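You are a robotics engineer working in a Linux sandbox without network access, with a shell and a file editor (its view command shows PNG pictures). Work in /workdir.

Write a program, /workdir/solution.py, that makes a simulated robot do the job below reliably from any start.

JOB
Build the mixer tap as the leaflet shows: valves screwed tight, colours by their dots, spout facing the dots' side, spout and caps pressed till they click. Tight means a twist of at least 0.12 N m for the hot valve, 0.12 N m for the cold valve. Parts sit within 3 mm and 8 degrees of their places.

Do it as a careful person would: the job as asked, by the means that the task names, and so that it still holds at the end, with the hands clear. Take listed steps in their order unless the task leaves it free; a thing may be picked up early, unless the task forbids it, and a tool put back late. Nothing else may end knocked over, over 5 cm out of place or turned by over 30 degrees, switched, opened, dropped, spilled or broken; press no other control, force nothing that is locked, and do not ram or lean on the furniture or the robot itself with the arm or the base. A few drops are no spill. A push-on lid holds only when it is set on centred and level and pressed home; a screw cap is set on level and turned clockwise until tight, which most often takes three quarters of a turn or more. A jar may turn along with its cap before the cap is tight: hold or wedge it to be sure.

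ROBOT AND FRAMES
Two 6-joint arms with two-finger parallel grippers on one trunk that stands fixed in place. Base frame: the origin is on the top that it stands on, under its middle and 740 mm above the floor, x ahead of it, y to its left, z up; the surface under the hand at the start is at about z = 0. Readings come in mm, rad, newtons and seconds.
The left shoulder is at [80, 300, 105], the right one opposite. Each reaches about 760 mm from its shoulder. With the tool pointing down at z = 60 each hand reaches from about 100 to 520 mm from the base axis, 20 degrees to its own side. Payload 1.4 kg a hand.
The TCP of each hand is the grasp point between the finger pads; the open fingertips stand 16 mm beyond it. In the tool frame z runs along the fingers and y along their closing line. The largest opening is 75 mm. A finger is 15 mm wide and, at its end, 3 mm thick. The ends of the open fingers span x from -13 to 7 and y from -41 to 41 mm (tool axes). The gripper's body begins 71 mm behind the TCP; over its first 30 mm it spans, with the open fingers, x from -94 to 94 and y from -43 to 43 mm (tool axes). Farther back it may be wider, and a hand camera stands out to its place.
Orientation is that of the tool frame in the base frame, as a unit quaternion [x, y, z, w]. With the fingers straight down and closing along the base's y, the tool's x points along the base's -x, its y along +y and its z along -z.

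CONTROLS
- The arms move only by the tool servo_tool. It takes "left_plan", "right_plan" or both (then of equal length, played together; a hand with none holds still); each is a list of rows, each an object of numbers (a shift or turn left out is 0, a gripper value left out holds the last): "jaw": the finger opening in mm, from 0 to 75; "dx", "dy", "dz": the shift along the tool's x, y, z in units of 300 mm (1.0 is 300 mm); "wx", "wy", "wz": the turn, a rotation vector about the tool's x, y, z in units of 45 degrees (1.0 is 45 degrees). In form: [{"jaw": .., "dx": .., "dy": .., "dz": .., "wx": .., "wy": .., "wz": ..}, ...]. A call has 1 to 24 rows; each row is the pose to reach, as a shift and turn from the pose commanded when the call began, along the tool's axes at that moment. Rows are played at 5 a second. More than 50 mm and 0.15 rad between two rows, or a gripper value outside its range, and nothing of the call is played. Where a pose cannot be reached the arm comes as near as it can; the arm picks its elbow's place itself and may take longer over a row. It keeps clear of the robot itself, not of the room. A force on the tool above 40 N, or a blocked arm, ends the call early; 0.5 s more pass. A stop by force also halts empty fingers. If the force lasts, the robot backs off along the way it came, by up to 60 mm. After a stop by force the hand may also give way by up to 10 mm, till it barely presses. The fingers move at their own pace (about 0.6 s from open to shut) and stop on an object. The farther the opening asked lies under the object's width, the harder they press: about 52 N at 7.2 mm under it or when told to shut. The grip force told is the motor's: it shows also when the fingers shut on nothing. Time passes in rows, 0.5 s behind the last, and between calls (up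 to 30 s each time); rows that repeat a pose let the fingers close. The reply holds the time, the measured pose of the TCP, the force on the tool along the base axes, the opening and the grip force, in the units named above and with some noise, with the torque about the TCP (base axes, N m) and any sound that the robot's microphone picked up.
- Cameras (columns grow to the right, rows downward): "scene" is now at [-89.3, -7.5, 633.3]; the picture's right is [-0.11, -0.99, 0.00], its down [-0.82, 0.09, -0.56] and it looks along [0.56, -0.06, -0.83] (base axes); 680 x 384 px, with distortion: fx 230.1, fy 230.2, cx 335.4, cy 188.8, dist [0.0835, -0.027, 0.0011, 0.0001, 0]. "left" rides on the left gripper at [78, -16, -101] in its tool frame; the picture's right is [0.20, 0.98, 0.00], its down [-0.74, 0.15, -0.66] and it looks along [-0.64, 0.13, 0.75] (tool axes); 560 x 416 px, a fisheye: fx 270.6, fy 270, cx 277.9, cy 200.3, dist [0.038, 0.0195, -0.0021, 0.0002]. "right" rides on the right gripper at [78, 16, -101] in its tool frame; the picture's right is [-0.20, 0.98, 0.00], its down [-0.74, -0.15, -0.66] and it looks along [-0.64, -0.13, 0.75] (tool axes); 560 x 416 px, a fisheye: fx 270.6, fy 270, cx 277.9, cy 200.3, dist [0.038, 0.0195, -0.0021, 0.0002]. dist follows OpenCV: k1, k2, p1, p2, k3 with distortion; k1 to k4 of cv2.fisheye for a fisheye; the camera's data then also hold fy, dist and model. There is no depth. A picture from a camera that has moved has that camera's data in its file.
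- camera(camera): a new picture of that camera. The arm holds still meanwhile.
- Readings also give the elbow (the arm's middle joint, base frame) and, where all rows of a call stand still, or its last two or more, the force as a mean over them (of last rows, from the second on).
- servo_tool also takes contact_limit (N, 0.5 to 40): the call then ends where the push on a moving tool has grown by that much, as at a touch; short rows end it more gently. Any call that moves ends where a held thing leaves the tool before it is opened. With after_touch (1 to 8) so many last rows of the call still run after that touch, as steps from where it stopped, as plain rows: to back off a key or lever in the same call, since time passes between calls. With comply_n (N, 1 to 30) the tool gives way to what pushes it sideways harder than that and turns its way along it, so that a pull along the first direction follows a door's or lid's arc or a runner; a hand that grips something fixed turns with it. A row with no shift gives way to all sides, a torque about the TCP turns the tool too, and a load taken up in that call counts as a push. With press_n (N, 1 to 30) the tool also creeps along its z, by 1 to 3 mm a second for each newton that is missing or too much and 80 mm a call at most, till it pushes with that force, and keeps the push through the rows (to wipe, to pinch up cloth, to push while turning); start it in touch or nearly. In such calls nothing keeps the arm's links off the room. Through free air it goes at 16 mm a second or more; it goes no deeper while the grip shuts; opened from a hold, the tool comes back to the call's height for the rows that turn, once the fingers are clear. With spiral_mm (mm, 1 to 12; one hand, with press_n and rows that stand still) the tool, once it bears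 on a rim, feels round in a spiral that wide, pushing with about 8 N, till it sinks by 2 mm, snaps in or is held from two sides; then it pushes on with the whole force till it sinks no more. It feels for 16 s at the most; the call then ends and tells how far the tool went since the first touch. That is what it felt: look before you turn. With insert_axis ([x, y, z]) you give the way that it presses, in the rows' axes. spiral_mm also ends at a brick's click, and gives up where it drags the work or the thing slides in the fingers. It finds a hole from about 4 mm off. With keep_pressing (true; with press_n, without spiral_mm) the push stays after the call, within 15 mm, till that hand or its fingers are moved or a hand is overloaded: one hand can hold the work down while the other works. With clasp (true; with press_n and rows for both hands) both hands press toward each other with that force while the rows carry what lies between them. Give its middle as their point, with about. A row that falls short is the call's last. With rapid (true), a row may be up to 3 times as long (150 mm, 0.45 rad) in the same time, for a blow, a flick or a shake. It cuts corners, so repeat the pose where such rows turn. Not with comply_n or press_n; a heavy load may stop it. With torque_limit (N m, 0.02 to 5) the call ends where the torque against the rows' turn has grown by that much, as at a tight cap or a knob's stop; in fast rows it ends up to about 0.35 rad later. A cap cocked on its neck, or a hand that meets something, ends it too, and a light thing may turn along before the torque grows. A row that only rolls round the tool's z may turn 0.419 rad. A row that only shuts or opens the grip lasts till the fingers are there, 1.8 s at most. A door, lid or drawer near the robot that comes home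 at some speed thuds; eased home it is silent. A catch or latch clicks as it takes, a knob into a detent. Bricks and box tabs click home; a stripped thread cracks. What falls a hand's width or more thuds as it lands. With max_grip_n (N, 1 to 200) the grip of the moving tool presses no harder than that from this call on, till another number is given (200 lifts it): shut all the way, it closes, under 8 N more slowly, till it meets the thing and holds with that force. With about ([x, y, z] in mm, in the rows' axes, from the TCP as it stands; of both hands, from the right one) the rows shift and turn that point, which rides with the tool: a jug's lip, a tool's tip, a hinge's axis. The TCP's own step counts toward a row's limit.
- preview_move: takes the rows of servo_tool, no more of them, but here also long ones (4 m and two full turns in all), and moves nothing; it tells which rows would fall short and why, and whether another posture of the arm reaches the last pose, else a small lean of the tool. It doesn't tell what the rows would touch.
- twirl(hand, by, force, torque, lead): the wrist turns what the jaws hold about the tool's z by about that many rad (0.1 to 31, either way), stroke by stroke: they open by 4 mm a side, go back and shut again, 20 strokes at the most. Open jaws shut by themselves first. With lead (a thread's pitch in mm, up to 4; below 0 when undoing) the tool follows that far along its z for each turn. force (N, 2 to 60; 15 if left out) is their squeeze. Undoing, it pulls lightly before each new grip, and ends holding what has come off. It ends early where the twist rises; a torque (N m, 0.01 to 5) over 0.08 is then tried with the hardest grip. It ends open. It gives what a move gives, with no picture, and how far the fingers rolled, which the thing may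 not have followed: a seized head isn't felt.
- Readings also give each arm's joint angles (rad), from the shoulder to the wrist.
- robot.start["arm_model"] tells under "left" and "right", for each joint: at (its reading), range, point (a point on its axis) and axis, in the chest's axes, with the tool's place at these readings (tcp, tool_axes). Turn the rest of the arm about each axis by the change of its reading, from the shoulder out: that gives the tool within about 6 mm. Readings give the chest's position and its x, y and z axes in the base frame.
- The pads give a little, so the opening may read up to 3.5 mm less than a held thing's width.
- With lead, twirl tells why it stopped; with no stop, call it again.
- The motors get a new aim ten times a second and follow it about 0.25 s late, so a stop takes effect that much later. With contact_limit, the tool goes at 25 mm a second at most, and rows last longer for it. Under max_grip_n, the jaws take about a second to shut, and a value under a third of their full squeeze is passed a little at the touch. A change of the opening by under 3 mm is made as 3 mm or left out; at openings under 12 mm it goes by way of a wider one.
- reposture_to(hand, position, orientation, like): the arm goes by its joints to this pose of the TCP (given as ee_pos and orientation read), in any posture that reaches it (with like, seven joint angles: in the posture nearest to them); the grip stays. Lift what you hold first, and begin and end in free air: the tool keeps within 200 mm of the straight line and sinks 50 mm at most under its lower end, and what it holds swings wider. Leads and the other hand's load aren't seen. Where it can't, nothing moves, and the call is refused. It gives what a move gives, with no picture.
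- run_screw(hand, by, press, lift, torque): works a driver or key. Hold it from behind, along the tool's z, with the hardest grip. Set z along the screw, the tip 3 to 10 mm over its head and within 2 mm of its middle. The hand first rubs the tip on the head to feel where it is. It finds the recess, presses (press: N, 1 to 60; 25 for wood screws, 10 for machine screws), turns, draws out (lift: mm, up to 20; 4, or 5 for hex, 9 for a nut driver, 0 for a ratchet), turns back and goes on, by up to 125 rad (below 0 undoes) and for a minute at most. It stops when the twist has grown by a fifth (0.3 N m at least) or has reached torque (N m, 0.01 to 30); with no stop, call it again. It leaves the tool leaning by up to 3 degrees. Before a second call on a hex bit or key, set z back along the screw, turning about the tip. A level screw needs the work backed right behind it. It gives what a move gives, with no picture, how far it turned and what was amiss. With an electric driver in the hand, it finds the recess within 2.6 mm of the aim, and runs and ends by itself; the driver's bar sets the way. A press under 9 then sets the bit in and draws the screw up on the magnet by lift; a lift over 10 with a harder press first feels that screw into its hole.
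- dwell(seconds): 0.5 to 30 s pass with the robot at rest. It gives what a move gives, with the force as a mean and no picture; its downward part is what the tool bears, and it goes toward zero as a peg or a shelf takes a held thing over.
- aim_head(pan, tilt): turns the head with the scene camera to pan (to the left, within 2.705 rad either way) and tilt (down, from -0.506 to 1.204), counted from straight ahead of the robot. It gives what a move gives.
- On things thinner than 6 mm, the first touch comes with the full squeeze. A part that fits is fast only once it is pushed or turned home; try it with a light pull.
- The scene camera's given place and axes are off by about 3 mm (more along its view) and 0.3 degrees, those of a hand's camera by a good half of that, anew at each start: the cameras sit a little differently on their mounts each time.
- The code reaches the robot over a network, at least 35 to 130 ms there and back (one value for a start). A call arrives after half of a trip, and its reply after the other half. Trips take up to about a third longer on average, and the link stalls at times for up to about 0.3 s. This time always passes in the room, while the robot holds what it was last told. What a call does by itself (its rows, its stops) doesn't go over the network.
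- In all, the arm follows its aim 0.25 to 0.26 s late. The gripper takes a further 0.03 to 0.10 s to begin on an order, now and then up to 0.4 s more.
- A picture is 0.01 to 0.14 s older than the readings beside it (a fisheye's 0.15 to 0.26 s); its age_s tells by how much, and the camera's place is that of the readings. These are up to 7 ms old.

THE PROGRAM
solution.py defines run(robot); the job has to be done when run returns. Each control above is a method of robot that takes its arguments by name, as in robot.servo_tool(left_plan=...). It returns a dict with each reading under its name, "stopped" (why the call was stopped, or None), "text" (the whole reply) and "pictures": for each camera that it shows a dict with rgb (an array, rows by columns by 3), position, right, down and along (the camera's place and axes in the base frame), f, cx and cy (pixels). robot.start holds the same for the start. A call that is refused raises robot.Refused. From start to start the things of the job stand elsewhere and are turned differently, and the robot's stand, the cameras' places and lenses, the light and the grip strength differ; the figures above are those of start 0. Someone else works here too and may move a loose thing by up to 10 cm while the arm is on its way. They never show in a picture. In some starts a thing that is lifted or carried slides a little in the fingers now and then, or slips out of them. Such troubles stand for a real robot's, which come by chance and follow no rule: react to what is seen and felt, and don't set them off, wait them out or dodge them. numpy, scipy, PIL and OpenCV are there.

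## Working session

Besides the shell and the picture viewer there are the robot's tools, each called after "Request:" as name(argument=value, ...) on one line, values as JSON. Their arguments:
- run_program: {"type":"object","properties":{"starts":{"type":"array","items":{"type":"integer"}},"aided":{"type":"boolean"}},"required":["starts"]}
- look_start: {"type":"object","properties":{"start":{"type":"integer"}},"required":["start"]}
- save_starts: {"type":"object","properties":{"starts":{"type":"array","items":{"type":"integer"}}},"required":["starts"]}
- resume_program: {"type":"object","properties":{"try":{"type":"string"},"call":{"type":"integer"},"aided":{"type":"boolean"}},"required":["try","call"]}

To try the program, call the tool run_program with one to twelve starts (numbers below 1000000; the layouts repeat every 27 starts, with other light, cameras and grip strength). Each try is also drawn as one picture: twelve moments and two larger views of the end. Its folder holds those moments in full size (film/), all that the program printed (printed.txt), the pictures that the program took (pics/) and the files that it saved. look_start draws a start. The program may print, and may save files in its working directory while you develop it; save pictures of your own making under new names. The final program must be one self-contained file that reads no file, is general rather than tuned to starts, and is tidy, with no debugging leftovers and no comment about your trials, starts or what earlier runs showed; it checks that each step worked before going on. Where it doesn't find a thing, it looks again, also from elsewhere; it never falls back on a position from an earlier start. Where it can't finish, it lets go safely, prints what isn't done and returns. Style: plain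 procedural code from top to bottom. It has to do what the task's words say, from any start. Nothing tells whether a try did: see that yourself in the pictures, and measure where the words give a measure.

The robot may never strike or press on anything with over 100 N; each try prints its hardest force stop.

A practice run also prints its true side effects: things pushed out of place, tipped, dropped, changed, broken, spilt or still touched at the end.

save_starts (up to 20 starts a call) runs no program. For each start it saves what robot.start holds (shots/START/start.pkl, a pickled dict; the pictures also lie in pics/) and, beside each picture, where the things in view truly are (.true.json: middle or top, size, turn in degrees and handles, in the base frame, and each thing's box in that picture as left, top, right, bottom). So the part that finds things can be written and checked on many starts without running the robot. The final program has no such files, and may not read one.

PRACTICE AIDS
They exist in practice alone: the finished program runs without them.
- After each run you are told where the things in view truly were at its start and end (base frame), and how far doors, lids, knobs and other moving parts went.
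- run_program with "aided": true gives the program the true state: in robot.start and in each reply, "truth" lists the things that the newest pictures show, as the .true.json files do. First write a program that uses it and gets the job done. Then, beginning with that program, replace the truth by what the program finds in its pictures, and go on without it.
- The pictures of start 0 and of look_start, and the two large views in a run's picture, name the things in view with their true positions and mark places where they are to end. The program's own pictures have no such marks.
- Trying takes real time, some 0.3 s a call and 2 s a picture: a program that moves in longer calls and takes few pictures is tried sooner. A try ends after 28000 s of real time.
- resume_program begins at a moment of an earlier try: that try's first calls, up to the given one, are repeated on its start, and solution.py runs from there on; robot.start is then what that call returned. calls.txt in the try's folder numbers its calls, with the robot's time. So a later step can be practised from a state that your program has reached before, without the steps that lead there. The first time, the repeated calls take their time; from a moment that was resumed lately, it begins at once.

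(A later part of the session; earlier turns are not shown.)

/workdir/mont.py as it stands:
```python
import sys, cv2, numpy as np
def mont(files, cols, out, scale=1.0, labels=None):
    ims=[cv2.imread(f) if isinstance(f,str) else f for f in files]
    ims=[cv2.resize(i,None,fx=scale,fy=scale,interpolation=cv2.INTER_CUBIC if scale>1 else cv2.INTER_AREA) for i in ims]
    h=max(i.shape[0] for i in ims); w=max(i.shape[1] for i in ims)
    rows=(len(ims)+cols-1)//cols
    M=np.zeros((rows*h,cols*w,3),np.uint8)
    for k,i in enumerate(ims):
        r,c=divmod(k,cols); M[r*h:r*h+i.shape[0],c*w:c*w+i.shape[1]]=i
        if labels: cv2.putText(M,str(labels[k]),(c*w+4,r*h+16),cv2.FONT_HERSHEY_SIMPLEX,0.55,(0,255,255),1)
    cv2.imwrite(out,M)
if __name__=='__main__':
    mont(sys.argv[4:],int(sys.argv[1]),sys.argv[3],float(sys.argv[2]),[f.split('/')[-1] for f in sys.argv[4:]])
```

View /workdir/v/m1.png

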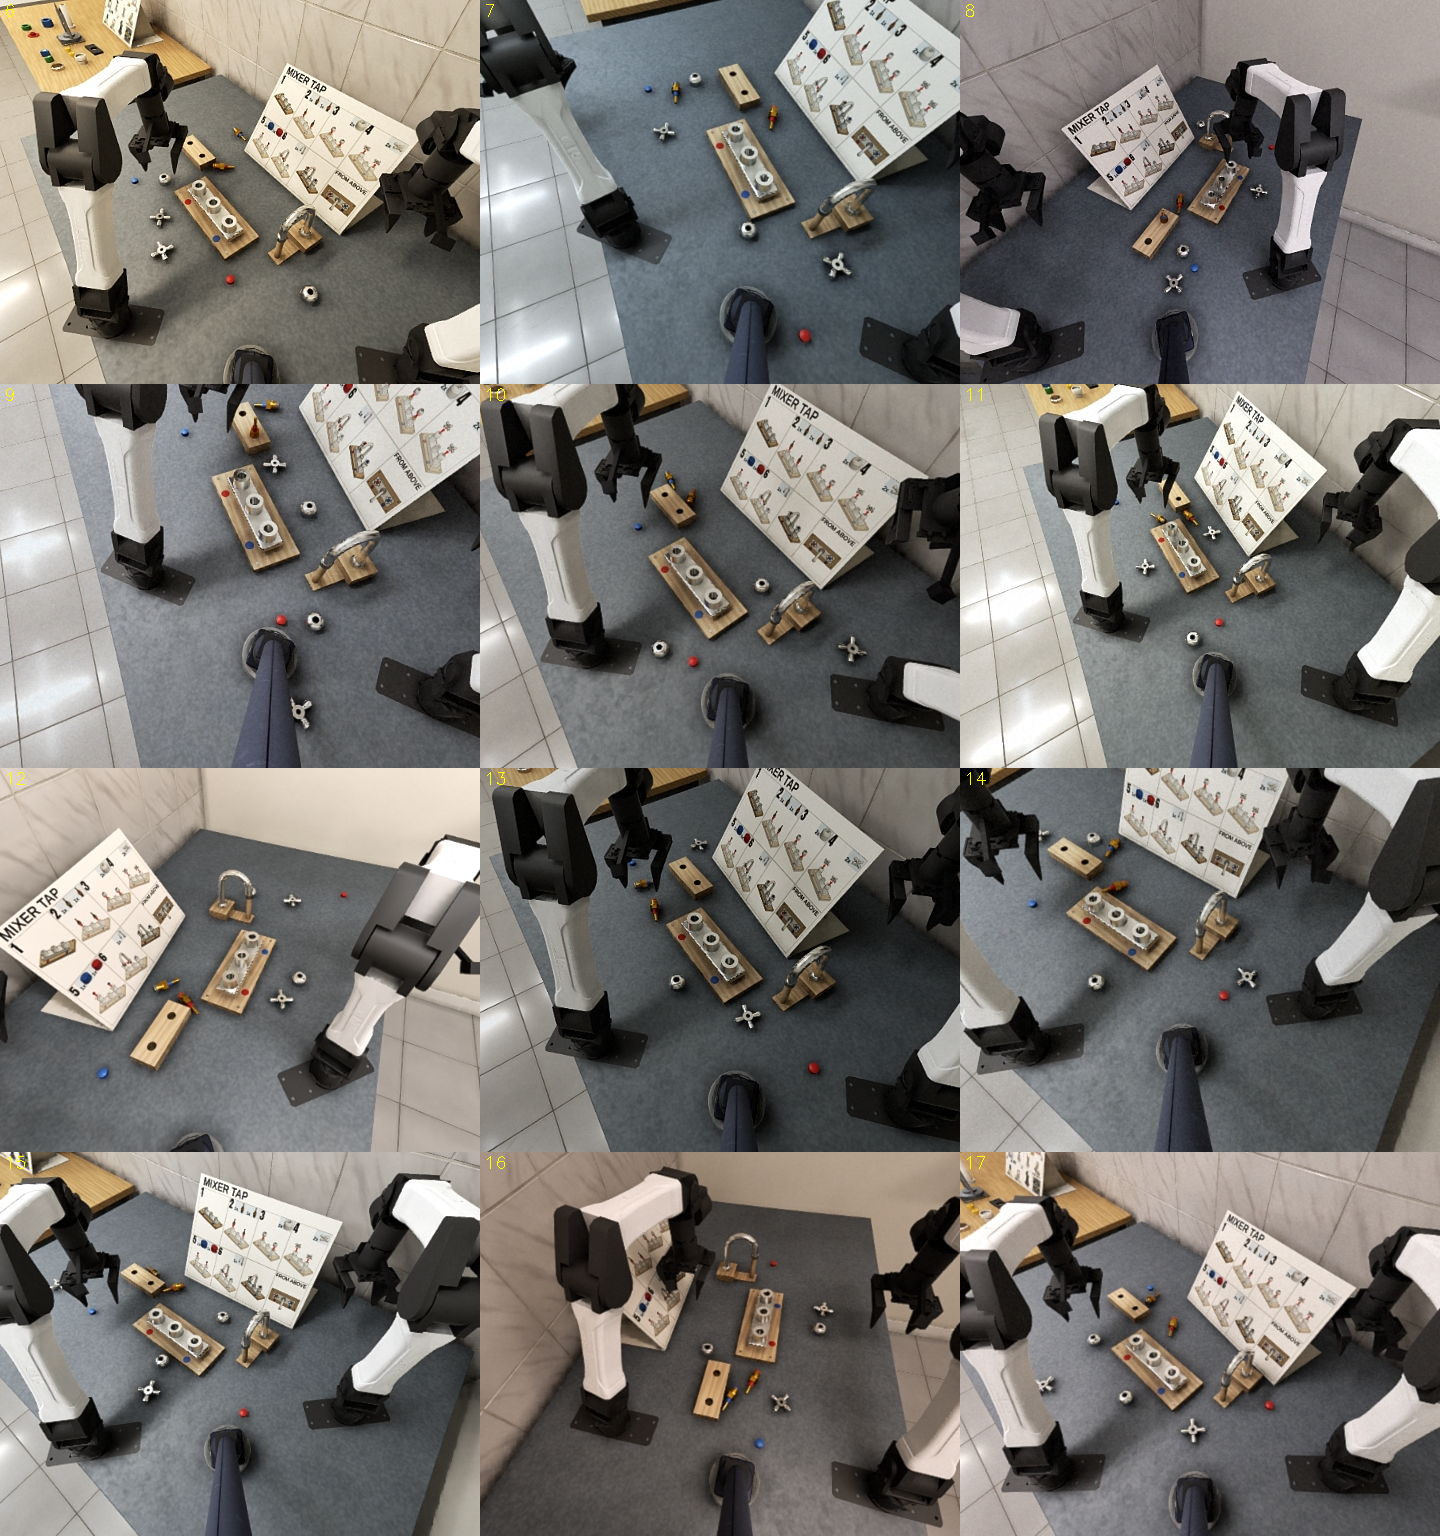

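View /workdir/v/m2.png

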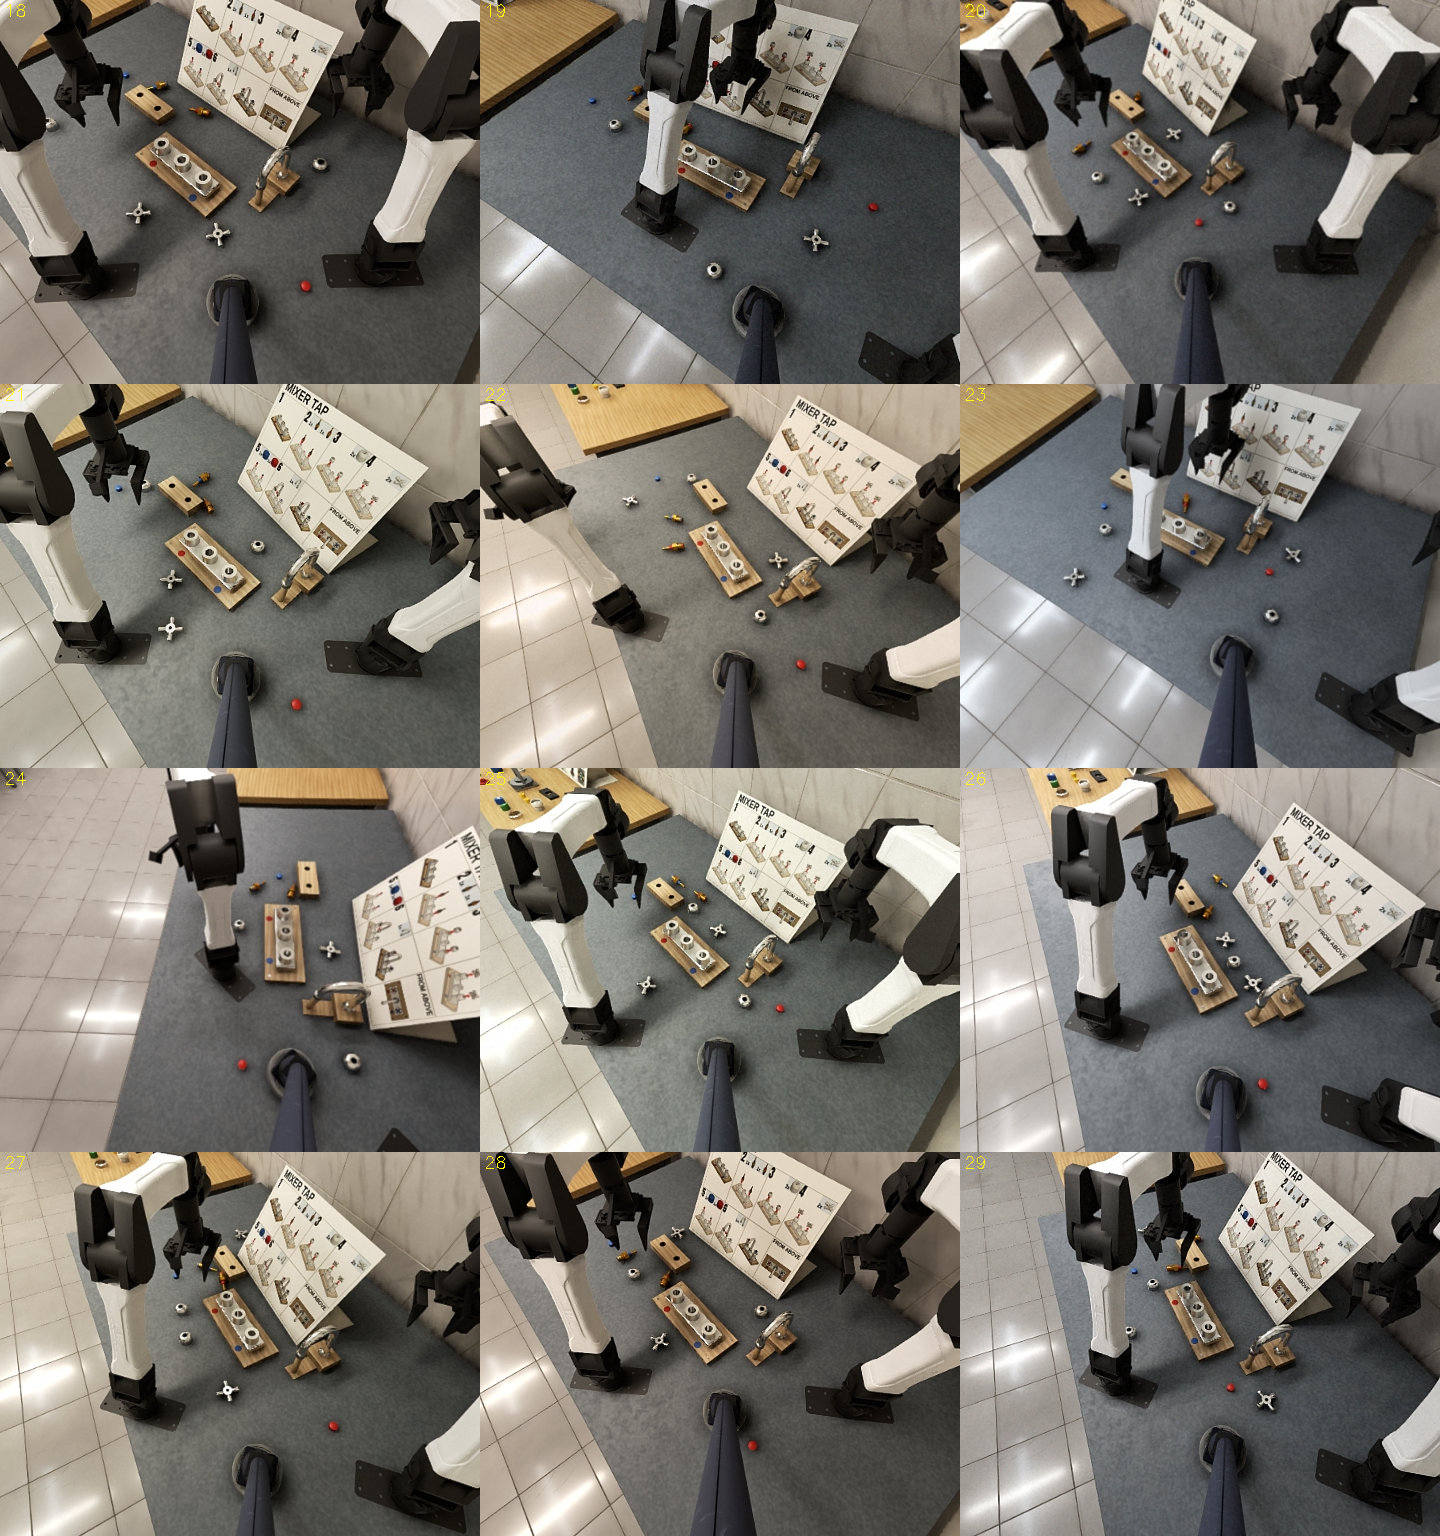

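```bash
cd /workdir
cat > lib0.py <<'E'
import numpy as np, cv2, time, pickle
from scipy.spatial.transform import Rotation as Rot
np.set_printoptions(precision=2, suppress=True, linewidth=160)
DOWN=np.array([[-1.,0,0],[0,1,0],[0,0,-1]])
def rz(a): return Rot.from_rotvec([0,0,a]).as_matrix()
def ry(a): return Rot.from_rotvec([0,a,0]).as_matrix()
def rx(a): return Rot.from_rotvec([a,0,0]).as_matrix()
def ori(yaw,pitch=0): return rz(np.radians(yaw))@ry(-np.radians(pitch))@DOWN
class S: pass
def init(robot):
    S.r=robot; S.last=robot.start; S.log=[]
    S.cmd={h:pose(h) for h in('left','right')}
def pose(h,r=None):
    r=r or S.last
    return np.array(r[h+'_ee_pos'],float),Rot.from_quat(r[h+'_orientation']).as_matrix()
def call(name,**k):
    r=getattr(S.r,name)(**k)
    if 'left_ee_pos' in r: S.last=r
    S.log.append((name,k,r))
    return r
def row(d,w,jaw=None):
    o=dict(dx=d[0]/300,dy=d[1]/300,dz=d[2]/300,wx=w[0]/(np.pi/4),wy=w[1]/(np.pi/4),wz=w[2]/(np.pi/4))
    if jaw is not None: o['jaw']=jaw
    return {k:float(v) for k,v in o.items()}
def move(h,p,R,jaw=None,step=40,hold=0,**k):
    p=np.array(p,float)
    while True:
        p0,R0=S.cmd[h]
        d=R0.T@(p-p0); w=Rot.from_matrix(R0.T@R).as_rotvec()
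        n=max(1,int(np.ceil(max(np.linalg.norm(d)/step,np.linalg.norm(w)/0.14))))
        m=min(n,24-hold)
        rows=[row(d*i/n,w*i/n,jaw) for i in range(1,m+1)]
        if m==n: rows+=[rows[-1]]*hold
        r=call('servo_tool',**{h+'_plan':rows},**k)
        S.cmd[h]=(p0+R0@d*m/n,R0@Rot.from_rotvec(w*m/n).as_matrix())
        if r['stopped']:
            print('STOPPED',r['stopped']); S.cmd[h]=pose(h); return r
        if m==n: return r
def err(h):
    p,R=pose(h); p0,R0=S.cmd[h]
    return p-p0, np.degrees(Rot.from_matrix(R@R0.T).as_rotvec())
def save(n='log.pkl'): pickle.dump(S.log,open(n,'wb'))
E
cat lib0.py > solution.py; cat >> solution.py <<'E'
def run(robot):
    init(robot)
    import os; print(os.getcwd(), os.listdir('.'))
    print(robot.start.get('truth'))
    h='left'
    r=move(h,[398,298,220],ori(0)); print(r['text']); print(list(r), list(r['pictures'])); print(err(h))
    for p,y,pt in [([470,220,230],-49,25),([420,160,230],-49,25),([440,200,150],-49,15),([520,230,220],-49,35)]:
        r=move(h,p,ori(y,pt)); print(err(h), r['left_ft_force'])
        r=call('camera',camera=h)
    print(r['text'])
    r=move(h,[380,200,200],ori(0))
    for p,y,pt in [([380,130,130],-45,0),([380,130,100],-45,-20),([380,130,130],0,-20),([530,290,90],0,0),([530,290,60],0,-15),([363,332,50],0,0),([496,410,40],0,0),([300,200,150],-45,0),([153,114,45],-60,0),([200,100,200],-60,0),([260,0,190],-60,0)]:
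        r=move(h,p,ori(y,pt)); print(err(h), r['left_ft_force'])
        r=call('camera',camera=h)
    r=robot.preview_move(left_plan=[row([0,0,-900],[0,0,0])]); print(r)
    r=robot.aim_head(pan=0.3,tilt=0.9); print(r['text'], list(r['pictures']))
    save()
E
```

```text
(no output)
```

Request:
run_program(starts=[0], aided=true)

```text
start 0: the program ran to its end; ended at 26 s after 34 calls; force stops 1, the hardest at 40 N; side effects: none; picture: runs/004_start0/film.png
truly, at the start (base frame, mm): valve cover middle [269.0, 278.0, 13.0], turned -43.0 degrees; cross handle middle [773.0, 263.0, 9.0], turned 146.0 degrees; valve cover middle [363.0, 332.0, 13.0], turned 164.0 degrees; cross handle middle [153.0, 114.0, 9.0], turned 32.0 degrees; hot valve middle [514.0, 249.0, 11.0], turned -153.0 degrees; index cap middle [148.0, -147.0, 6.0], turned 49.0 degrees; cold valve middle [562.0, 321.0, 11.0], turned -90.0 degrees; index cap middle [496.0, 410.0, 6.0], turned -43.0 degrees; spout middle [295.0, -69.0, 88.0], turned -135.0 degrees; tap leaflet middle [565.0, 35.0, 133.0], turned -139.0 degrees
truly, at the end (base frame, mm): valve cover middle [269.0, 278.0, 13.0], turned -43.0 degrees; cross handle middle [773.0, 263.0, 9.0], turned 146.0 degrees; cross handle middle [153.0, 114.0, 9.0], turned 32.0 degrees; hot valve middle [514.0, 249.0, 11.0], turned -153.0 degrees; index cap middle [148.0, -147.0, 6.0], turned 49.0 degrees; cold valve middle [562.0, 321.0, 11.0], turned -90.0 degrees; index cap middle [496.0, 410.0, 6.0], turned -43.0 degrees; spout middle [295.0, -69.0, 88.0], turned -135.0 degrees; tap leaflet middle [565.0, 35.0, 133.0], turned -139.0 degrees
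hand would fall short: row 1 (row 1: joint 4 at its end (1 is at the shoulder); short by 857.0 mm and 0.0 rad; no clear posture reaches the last pose from here)', 'left hand would fall short': 'row 1 (row 1: joint 4 at its end (1 is at the shoulder); short by 857.0 mm and 0.0 rad; no clear posture reaches the last pose from here)', 'truth': [{'name': 'valve cover', 'centre': [269.0, 278.0, 13.0], 'size': [37.0, 37.0, 26.0], 'yaw': -43.0, 'tilt': 0, 'foot_top_z': [0.0, 26.0]}, {'name': 'cross handle', 'centre': [773.0, 263.0, 9.0], 'size': [58.0, 58.0, 17.0], 'yaw': 146.0, 'tilt': 0, 'foot_top_z': [0.0, 17.0]}, {'name': 'valve cover', 'centre': [363.0, 332.0, 13.0], 'size': [37.0, 37.0, 26.0], 'yaw': 164.0, 'tilt': 0, 'foot_top_z': [0.0, 26.0]}, {'name': 'cross handle', 'centre': [153.0, 114.0, 9.0], 'size': [58.0, 58.0, 17.0], 'yaw': 32.0, 'tilt': 0, 'foot_top_z': [0.0, 17.0]}, {'name': 'hot valve', 'centre': [514.0, 249.0, 11.0], 'size': [25.0, 25.0, 70.0], 'yaw': -153.0, 'tilt': 98, 'foot_top_z': [-6.0, 28.0]}, {'name': 'index cap', 'centre': [148.0, -147.0, 6.0], 'size': [19.0, 19.0, 12.0], 'yaw': 49.0, 'tilt': 0, 'foot_top_z': [0.0, 13.0]}, {'name': 'cold valve', 'centre': [562.0, 321.0, 11.0], 'size': [25.0, 25.0, 70.0], 'yaw': -90.0, 'tilt': 98, 'foot_top_z': [-6.0, 28.0]}, {'name': 'index cap', 'centre': [496.0, 410.0, 6.0], 'size': [19.0, 19.0, 12.0], 'yaw': -43.0, 'tilt': 0, 'foot_top_z': [0.0, 13.0]}, {'name': 'spout', 'centre': [295.0, -69.0, 88.0], 'size': [32.0, 118.0, 161.0], 'yaw': -135.0, 'tilt': 0, 'foot_top_z': [7.0, 168.0]}, {'name': 'tap leaflet', 'centre': [565.0, 35.0, 133.0], 'size': [420.0, 193.0, 265.0], 'yaw': -139.0, 'tilt': 0, 'foot_top_z': [0.0, 265.0]}], 'pictures': {}}
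t: 26.1
left_ee_pos: [106.6, 96.7, 135.6]
left_orientation: [0.713, 0.701, -0.007, -0.004]
left_ft_force: [-0.8, 1.4, -0.7]
left_moment: [-0.03, 0.02, -0.02]
left_grip_width: 75.0
left_finger_force: 0.0
left_joint angles: [1.377, -0.08, 0.0, 1.859, 1.361, 1.555, -0.211]
left_elbow: [60.0, 300.9, 368.0]
right_ee_pos: [398.4, -298.0, 130.9]
right_orientation: [0.0, 1.0, 0.001, 0.001]
right_ft_force: [0.7, 0.2, -0.3]
right_moment: [0.01, 0.01, 0.0]
right_grip_width: 75.0
right_finger_force: 0.2
right_joint angles: [0.003, 0.435, 0.0, 1.271, 1.435, 1.569, 0.005]
right_elbow: [190.9, -298.8, 345.0]
chest position: [0.1, -0.2, 105.0]
chest axes: [[1.0, 0.0, 0.0], [0.0, 1.0, 0.0], [0.0, 0.0, 1.0]]
head pan, tilt: [0.298, 0.902]
stops so far: 1, the hardest at 40 N []
```

```bash
cd /workdir; ls runs/004_start0 runs/004_start0/pics; cut -c1-400 runs/004_start0/printed.txt | head -70; cut -c1-200 runs/004_start0/calls.txt | head -8
```

```text
runs/004_start0:
calls.txt
film
film.png
log.pkl
pics
printed.txt
solution.py

runs/004_start0/pics:
000_left.json
000_left.png
000_right.json
000_right.png
000_scene.json
000_scene.png
003_left.json
003_left.png
005_left.json
005_left.png
008_left.json
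008_left.png
010_left.json
010_left.png
014_left.json
014_left.png
016_left.json
016_left.png
018_left.json
018_left.png
020_left.json
020_left.png
022_left.json
022_left.png
025_left.json
025_left.png
027_left.json
027_left.png
029_left.json
029_left.png
032_left.json
032_left.png
034_left.json
034_left.png
036_left.json
036_left.png
/workdir/runs/004_start0 ['.link', 'solution.py', 'printed.txt', 'pics']
[{'name': 'valve cover', 'centre': [269.0, 278.0, 13.0], 'size': [37.0, 37.0, 26.0], 'yaw': -43.0, 'tilt': 0, 'foot_top_z': [0.0, 26.0]}, {'name': 'cross handle', 'centre': [773.0, 263.0, 9.0], 'size': [58.0, 58.0, 17.0], 'yaw': 146.0, 'tilt': 0, 'foot_top_z': [0.0, 17.0]}, {'name': 'valve cover', 'centre': [363.0, 332.0, 13.0], 'size': [37.0, 37.0, 26.0], 'yaw': 164.0, 'tilt': 0, 'foot_top_z': [0
t: 0.8
left_ee_pos: [398.6, 297.3, 153.7]
left_orientation: [-0.001, 1.0, -0.002, 0.001]
left_ft_force: [-6.0, -0.2, -3.1]
left_moment: [0.0, -0.05, -0.01]
left_grip_width: 75.0
left_finger_force: 0.1
left_joint angles: [0.005, 0.452, 0.0, 1.154, 1.532, 1.567, 0.007]
left_elbow: [195.0, 299.1, 343.2]
left hand out of reach, approached as far as the arm can: row 1 (row 1: joint 4 at its end (1 is at the shoulder); short by 7.0 mm and 0.0 rad)
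right_ee_pos: [398.4, -298.0, 130.8]
right_orientation: [0.0, 1.0, 0.001, 0.001]
right_ft_force: [0.3, -0.3, -0.3]
right_moment: [-0.04, 0.0, -0.01]
right_grip_width: 75.0
right_finger_force: 0.0
right_joint angles: [0.003, 0.435, 0.0, 1.271, 1.435, 1.569, 0.005]
right_elbow: [191.0, -299.0, 345.0]
left joints allow a turn about the tool's z of: [2.094, -2.094]
chest position: [0.1, -0.2, 105.0]
chest axes: [[1.0, 0.0, 0.0], [0.0, 1.0, 0.0], [0.0, 0.0, 1.0]]
head pan, tilt: [-0.106, 0.977]
['stopped', 'text', 't', 'left_ee_pos', 'left_orientation', 'left_ft_force', 'left_moment', 'left_grip_width', 'left_finger_force', 'left_joint angles', 'left_elbow', 'left hand out of reach, approached as far as the arm can', 'right_ee_pos', 'right_orientation', 'right_ft_force', 'right_moment', 'right_grip_width', 'right_finger_force', 'right_joint angles', 'right_elbow', "left joints allow a tu
(array([  0.6,  -0.7, -66.3]), array([-0.23, -0.11,  0.11]))
(array([ -0.1,   0.1, -65.2]), array([-0.06,  0.04,  0.21])) [-5.1, 0.8, -3.2]
(array([ -0.2,  -0.7, -65.8]), array([-0.01, -0.01, -0.14])) [3.6, 0.1, 2.0]
(array([ -0.4,  -0.9, -63.8]), array([-0.46, -0.43,  0.27])) [0.7, 0.5, 1.1]
(array([ -1. ,   0.1, -65.1]), array([-0.04,  0.02,  0.43])) [-6.0, 0.0, -3.5]
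taken
(array([  0. ,  -0.6, -65.2]), array([-0.19, -0.17,  0.33])) [-1.1, 0.3, 0.3]
(array([  0. ,  -1.2, -49.5]), array([-3.03, -2.94,  0.01])) [11.2, -2.8, 26.1]
(array([  0.8,   0.9, -79.4]), array([ -1.85,  -4.13, -44.33])) [7.5, -6.5, 24.1]
STOPPED stopped in row 3 (left hand): the force on the tool passed its limit at 40 N (the readings are from after the stop); the commanded pose is now the measured one
(array([0., 0., 0.]), array([0., 0., 0.])) [4.1, -5.4, 9.1]
(array([-144.3, -161. ,   -6.2]), array([ -0.45,  -0.41, -40.2 ])) [3.6, -4.3, 7.3]
(array([-52.6, -84.7, -10.2]), array([ -5.98,  -5.98, -42.35])) [-1.5, 1.9, -0.2]
(array([-104.8, -159.6,    0.5]), array([ -3.17,  13.4 , -42.44])) [-19.7, 1.5, -3.7]
(array([-143.1,   12.7,   -6.6]), array([ -0.27,   0.87, -40.86])) [0.2, 0.5, -2.7]
(array([-54.2, 109.7,  64.5]), array([ -0.46,   1.07, -31.13])) [1.5, 0.5, -0.8]
(array([-92.1, 113.3, -55.3]), array([ -0.67,   0.92, -30.97])) [-0.3, -1.2, 1.1]
(array([-153.5,   97. ,  -54.3]), array([ -0.47,   0.81, -30.97])) [-0.2, 3.5, -2.0]
{'stopped': None, 'text': 'left hand would fall short: row 1 (row 1: joint 4 at its end (1 is at the shoulder); short by 857.0 mm and 0.0 rad; no clear posture reaches the last pose from here)', 'left hand would fall short': 'row 1 (row 1: joint 4 at its end (1 is at the shoulder); short by 857.0 mm and 0.0 rad; no clear posture reaches the last pose from here)', 'truth': [{'name': 'valve cover', 
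t: 26.1
left_ee_pos: [106.6, 96.7, 135.6]
left_orientation: [0.713, 0.701, -0.007, -0.004]
left_ft_force: [-0.8, 1.4, -0.7]
left_moment: [-0.03, 0.02, -0.02]
left_grip_width: 75.0
left_finger_force: 0.0
left_joint angles: [1.377, -0.08, 0.0, 1.859, 1.361, 1.555, -0.211]
left_elbow: [60.0, 300.9, 368.0]
right_ee_pos: [398.4, -298.0, 130.9]
right_orientation: [0.0, 1.0, 0.001, 0.001]
right_ft_force: [0.7, 0.2, -0.3]
right_moment: [0.01, 0.01, 0.0]
right_grip_width: 75.0
right_finger_force: 0.2
right_joint angles: [0.003, 0.435, 0.0, 1.271, 1.435, 1.569, 0.005]
right_elbow: [190.9, -298.8, 345.0]
chest position: [0.1, -0.2, 105.0]
chest axes: [[1.0, 0.0, 0.0], [0.0, 1.0, 0.0], [0.0, 0.0, 1.0]]
head pan, tilt: [0.298, 0.902]
stops so far: 1, the hardest at 40 N []
1 0.8 s servo_tool
2 2.8 s servo_tool
3 2.9 s camera
4 4.2 s servo_tool
5 4.3 s camera
6 5.5 s servo_tool
7 5.6 s camera
8 6.8 s servo_tool
```

```bash
cd /workdir; python3 -c "
from mont import mont
import cv2
mont([cv2.imread(f'runs/004_start0/pics/{i:03d}_left.png')[::-1,::-1].copy() for i in (3,5,8,10)],2,'v/a.png',1.6)
"
```

```text
(no output)
```

View /workdir/v/a.png

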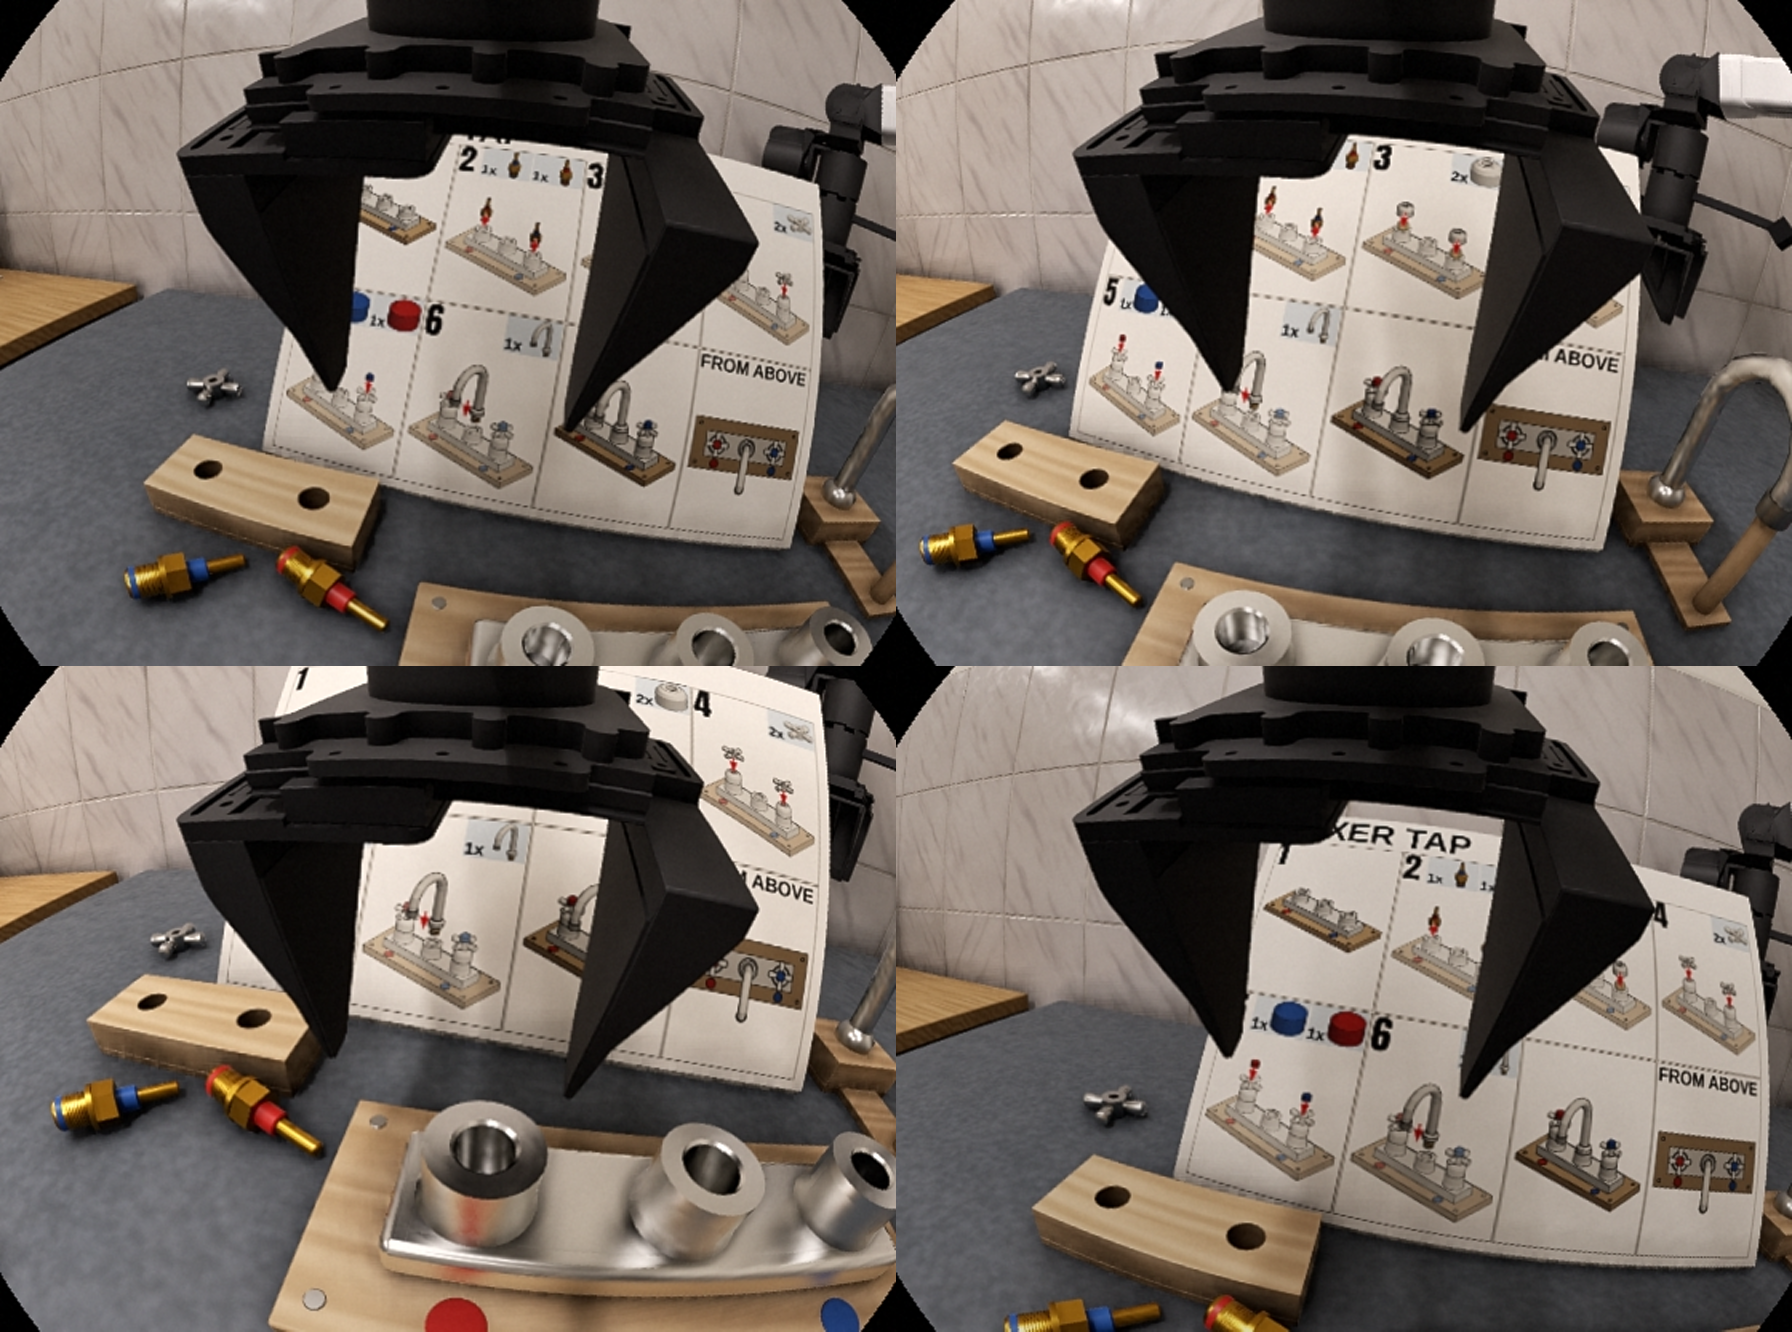

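```bash
cd /workdir; python3 -c "
from mont import mont
import cv2
mont([cv2.imread(f'runs/004_start0/pics/{i:03d}_left.png')[::-1,::-1].copy() for i in (14,16,18,20,22,25,27,29,32,34,36)],3,'v/a.png',1.0,(14,16,18,20,22,25,27,29,32,34,36))
"
```

```text
(no output)
```

View /workdir/v/a.png

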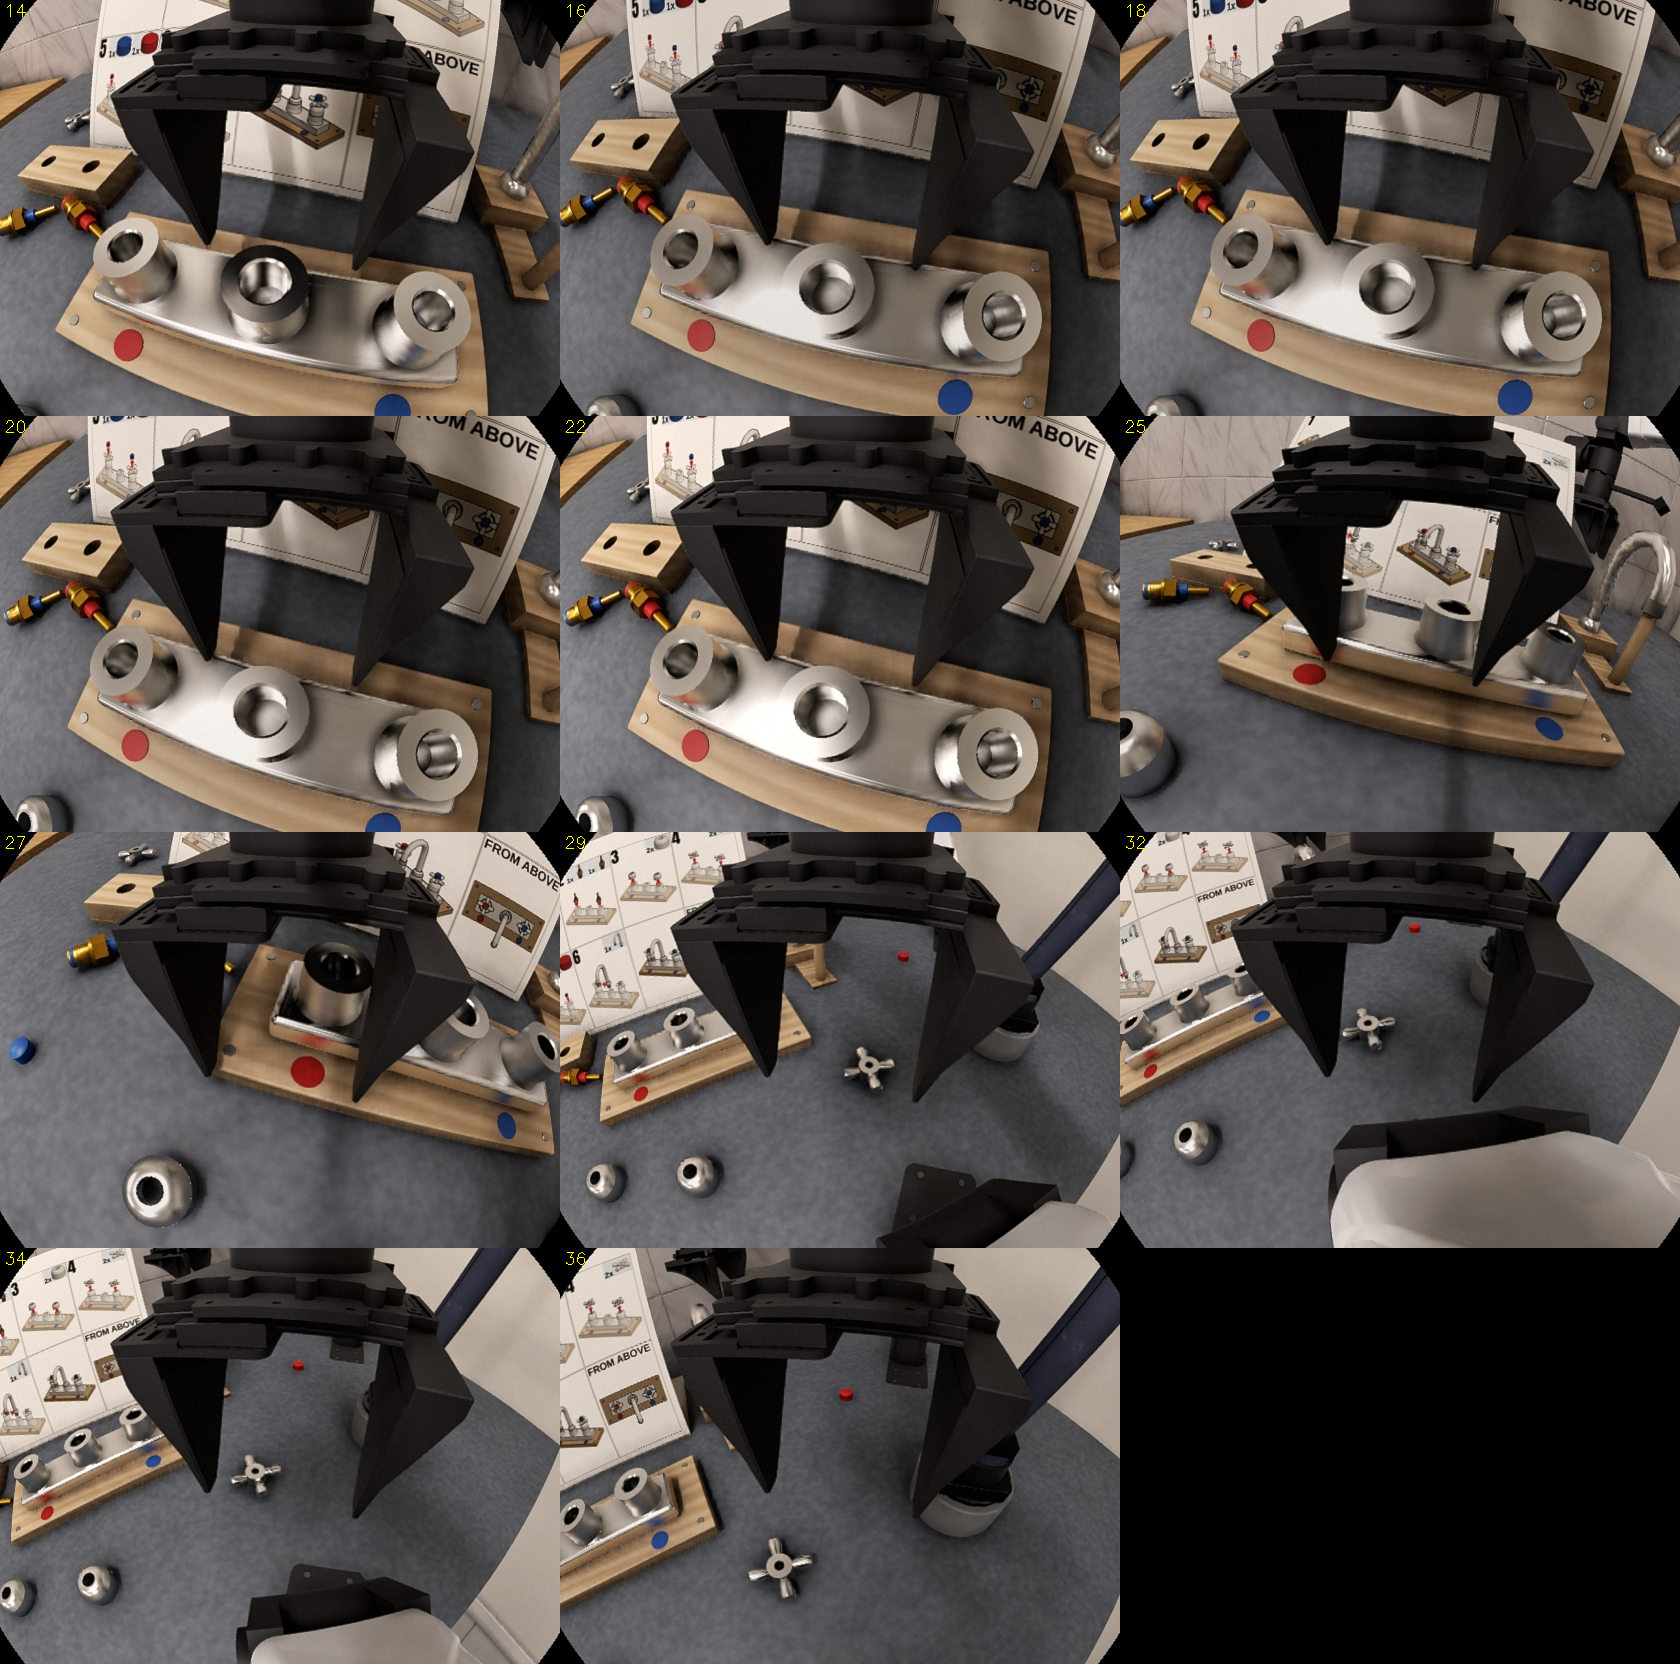

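View /workdir/runs/004_start0/film.png

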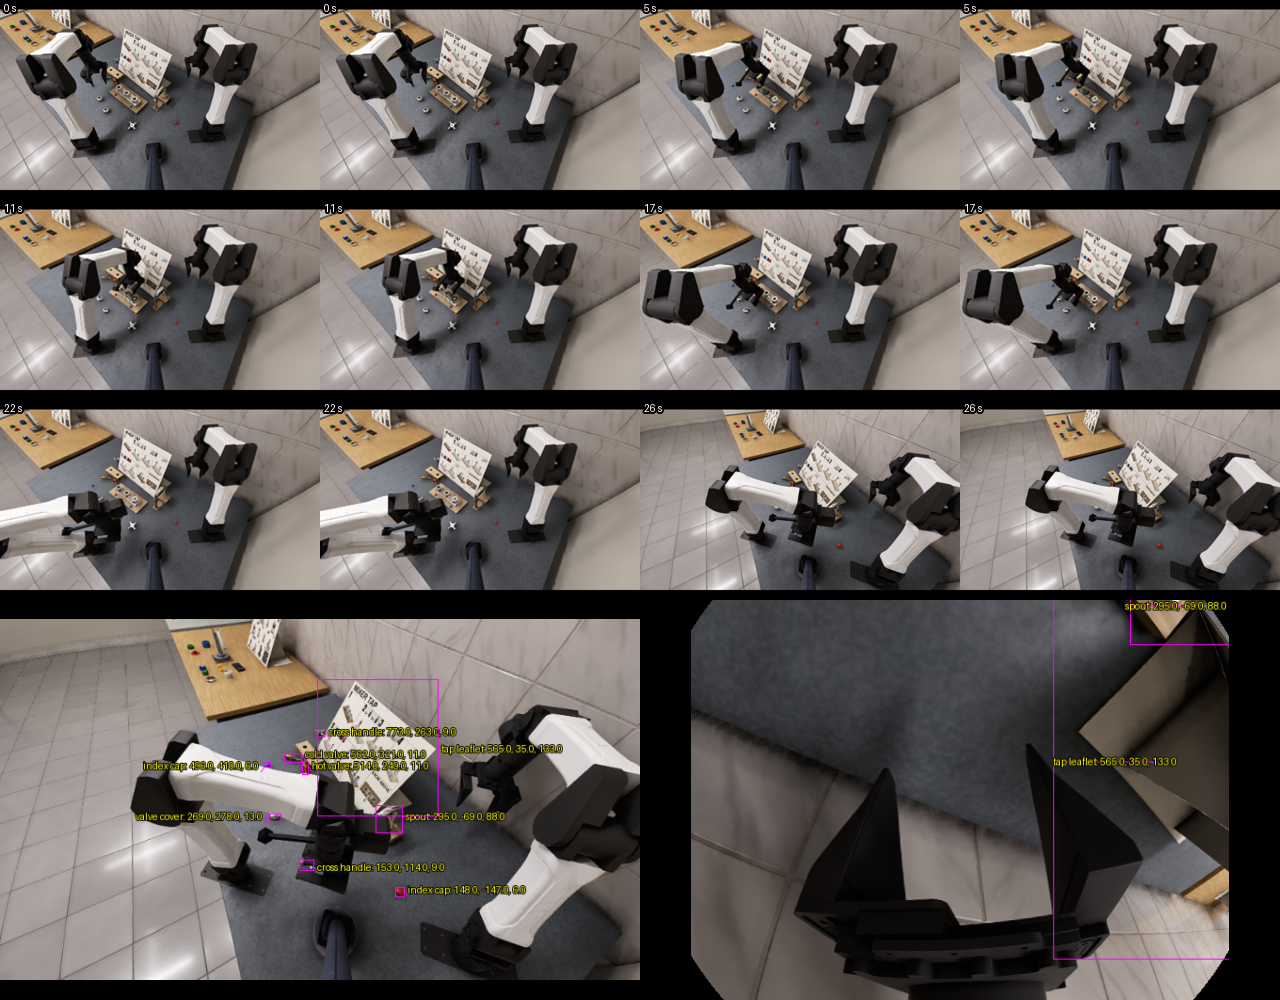

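```bash
cd /workdir; cat > kin.py <<'E'
import numpy as np
from scipy.spatial.transform import Rotation as Rot
SIDE={'left':1.0,'right':-1.0}
Q_LO=np.array([-2.583,-1.536,0.035,-1.536,0.035,-2.059]); Q_HI=np.array([3.019,2.059,3.054,1.536,3.107,2.059])
UPPER,FORE,FORE_BEND,WRIST,HAND,CRANK=264.0,252.24,0.2402,73.9,166.4,43.8
DOWN=np.diag([-1.,1,-1])
def rot(axis,a):
    a=np.asarray(a,float); c,s=np.cos(a),np.sin(a); R=np.zeros(a.shape+(3,3))
    i,j=(axis+1)%3,(axis+2)%3
    R[...,axis,axis]=1; R[...,i,i]=c; R[...,j,j]=c; R[...,i,j]=-s; R[...,j,i]=s
    return R
def fk(h,q):
    s=SIDE[h]; q=np.asarray(q,float)
    R1=rot(2,-s*q[...,0]); sh=np.array([60,300*s,105.])+20*R1[...,0]
    el=sh+UPPER*(R1@rot(1,q[...,1]))[...,2]
    wr=el+FORE*(R1@rot(1,q[...,1]+q[...,2]-FORE_BEND))[...,2]
    R4=R1@rot(1,q[...,1]+q[...,2]+q[...,3]); c=wr+WRIST*R4[...,2]
    R=R4@rot(0,-s*(q[...,4]-np.pi/2))@rot(2,-s*q[...,5])
    return c+HAND*R[...,2]+CRANK*R[...,0],R,(sh,el,wr,c)
def ik(h,p,R):
    s=SIDE[h]; c=p-HAND*R[...,2]-CRANK*R[...,0]-np.array([60,300*s,105.])
    az=np.arctan2(c[...,1],c[...,0]); M=rot(2,-az)@R
    pitch=np.arctan2(M[...,0,2],M[...,2,2])%(2*np.pi)
    side=-np.arcsin(np.clip(M[...,1,2],-1,1)); roll=np.arctan2(M[...,1,0],M[...,1,1])
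    r=np.hypot(c[...,0],c[...,1])-20-WRIST*np.sin(pitch); z=c[...,2]-WRIST*np.cos(pitch)
    ce=(r*r+z*z-UPPER**2-FORE**2)/(2*UPPER*FORE); e=np.arccos(np.clip(ce,-1,1))
    q1=np.arctan2(r,z)-np.arctan2(FORE*np.sin(e),UPPER+FORE*np.cos(e)); q2=e+FORE_BEND
    q=np.stack([-s*az,q1,q2,pitch-q1-q2,np.pi/2-s*side,-s*roll],-1)
    room=np.minimum(np.minimum(q-Q_LO,Q_HI-q).min(-1),np.where(ce>1,1-ce,e))
    return q,room
E
python3 - <<'E'
import pickle, numpy as np, sys
sys.path.insert(0,'/workdir')
from kin import *
np.set_printoptions(precision=3,suppress=True,linewidth=170)
L=pickle.load(open('/workdir/runs/004_start0/log.pkl','rb'))
R_=[r for n,k,r in L if n=='camera']+[pickle.load(open(f'/workdir/shots/{i}/start.pkl','rb')) for i in (12,21,15)]
for i,r in enumerate(R_):
  for h in ['left'] if i<len(R_)-3 else ['right']:
    q=np.delete(r[h+'_joint angles'],2); p,R,_=fk(h,q)
    Rm=Rot.from_quat(r[h+'_orientation']).as_matrix(); pm=np.array(r[h+'_ee_pos'])
    print(h,q,p-pm,np.degrees(Rot.from_matrix(R@Rm.T).as_rotvec()),np.abs(ik(h,pm,Rm)[0]-q).max().round(4))
for n,k,r in L:
    if n=='servo_tool':
        for l in r['text'].split('\n'):
            if 'reach' in l or 'stop' in l or 'sound' in l: print(r['t'],l)
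E
```

```text
Traceback (most recent call last):
  File "<stdin>", line 9, in <module>
KeyError: 'left_joint angles'
```

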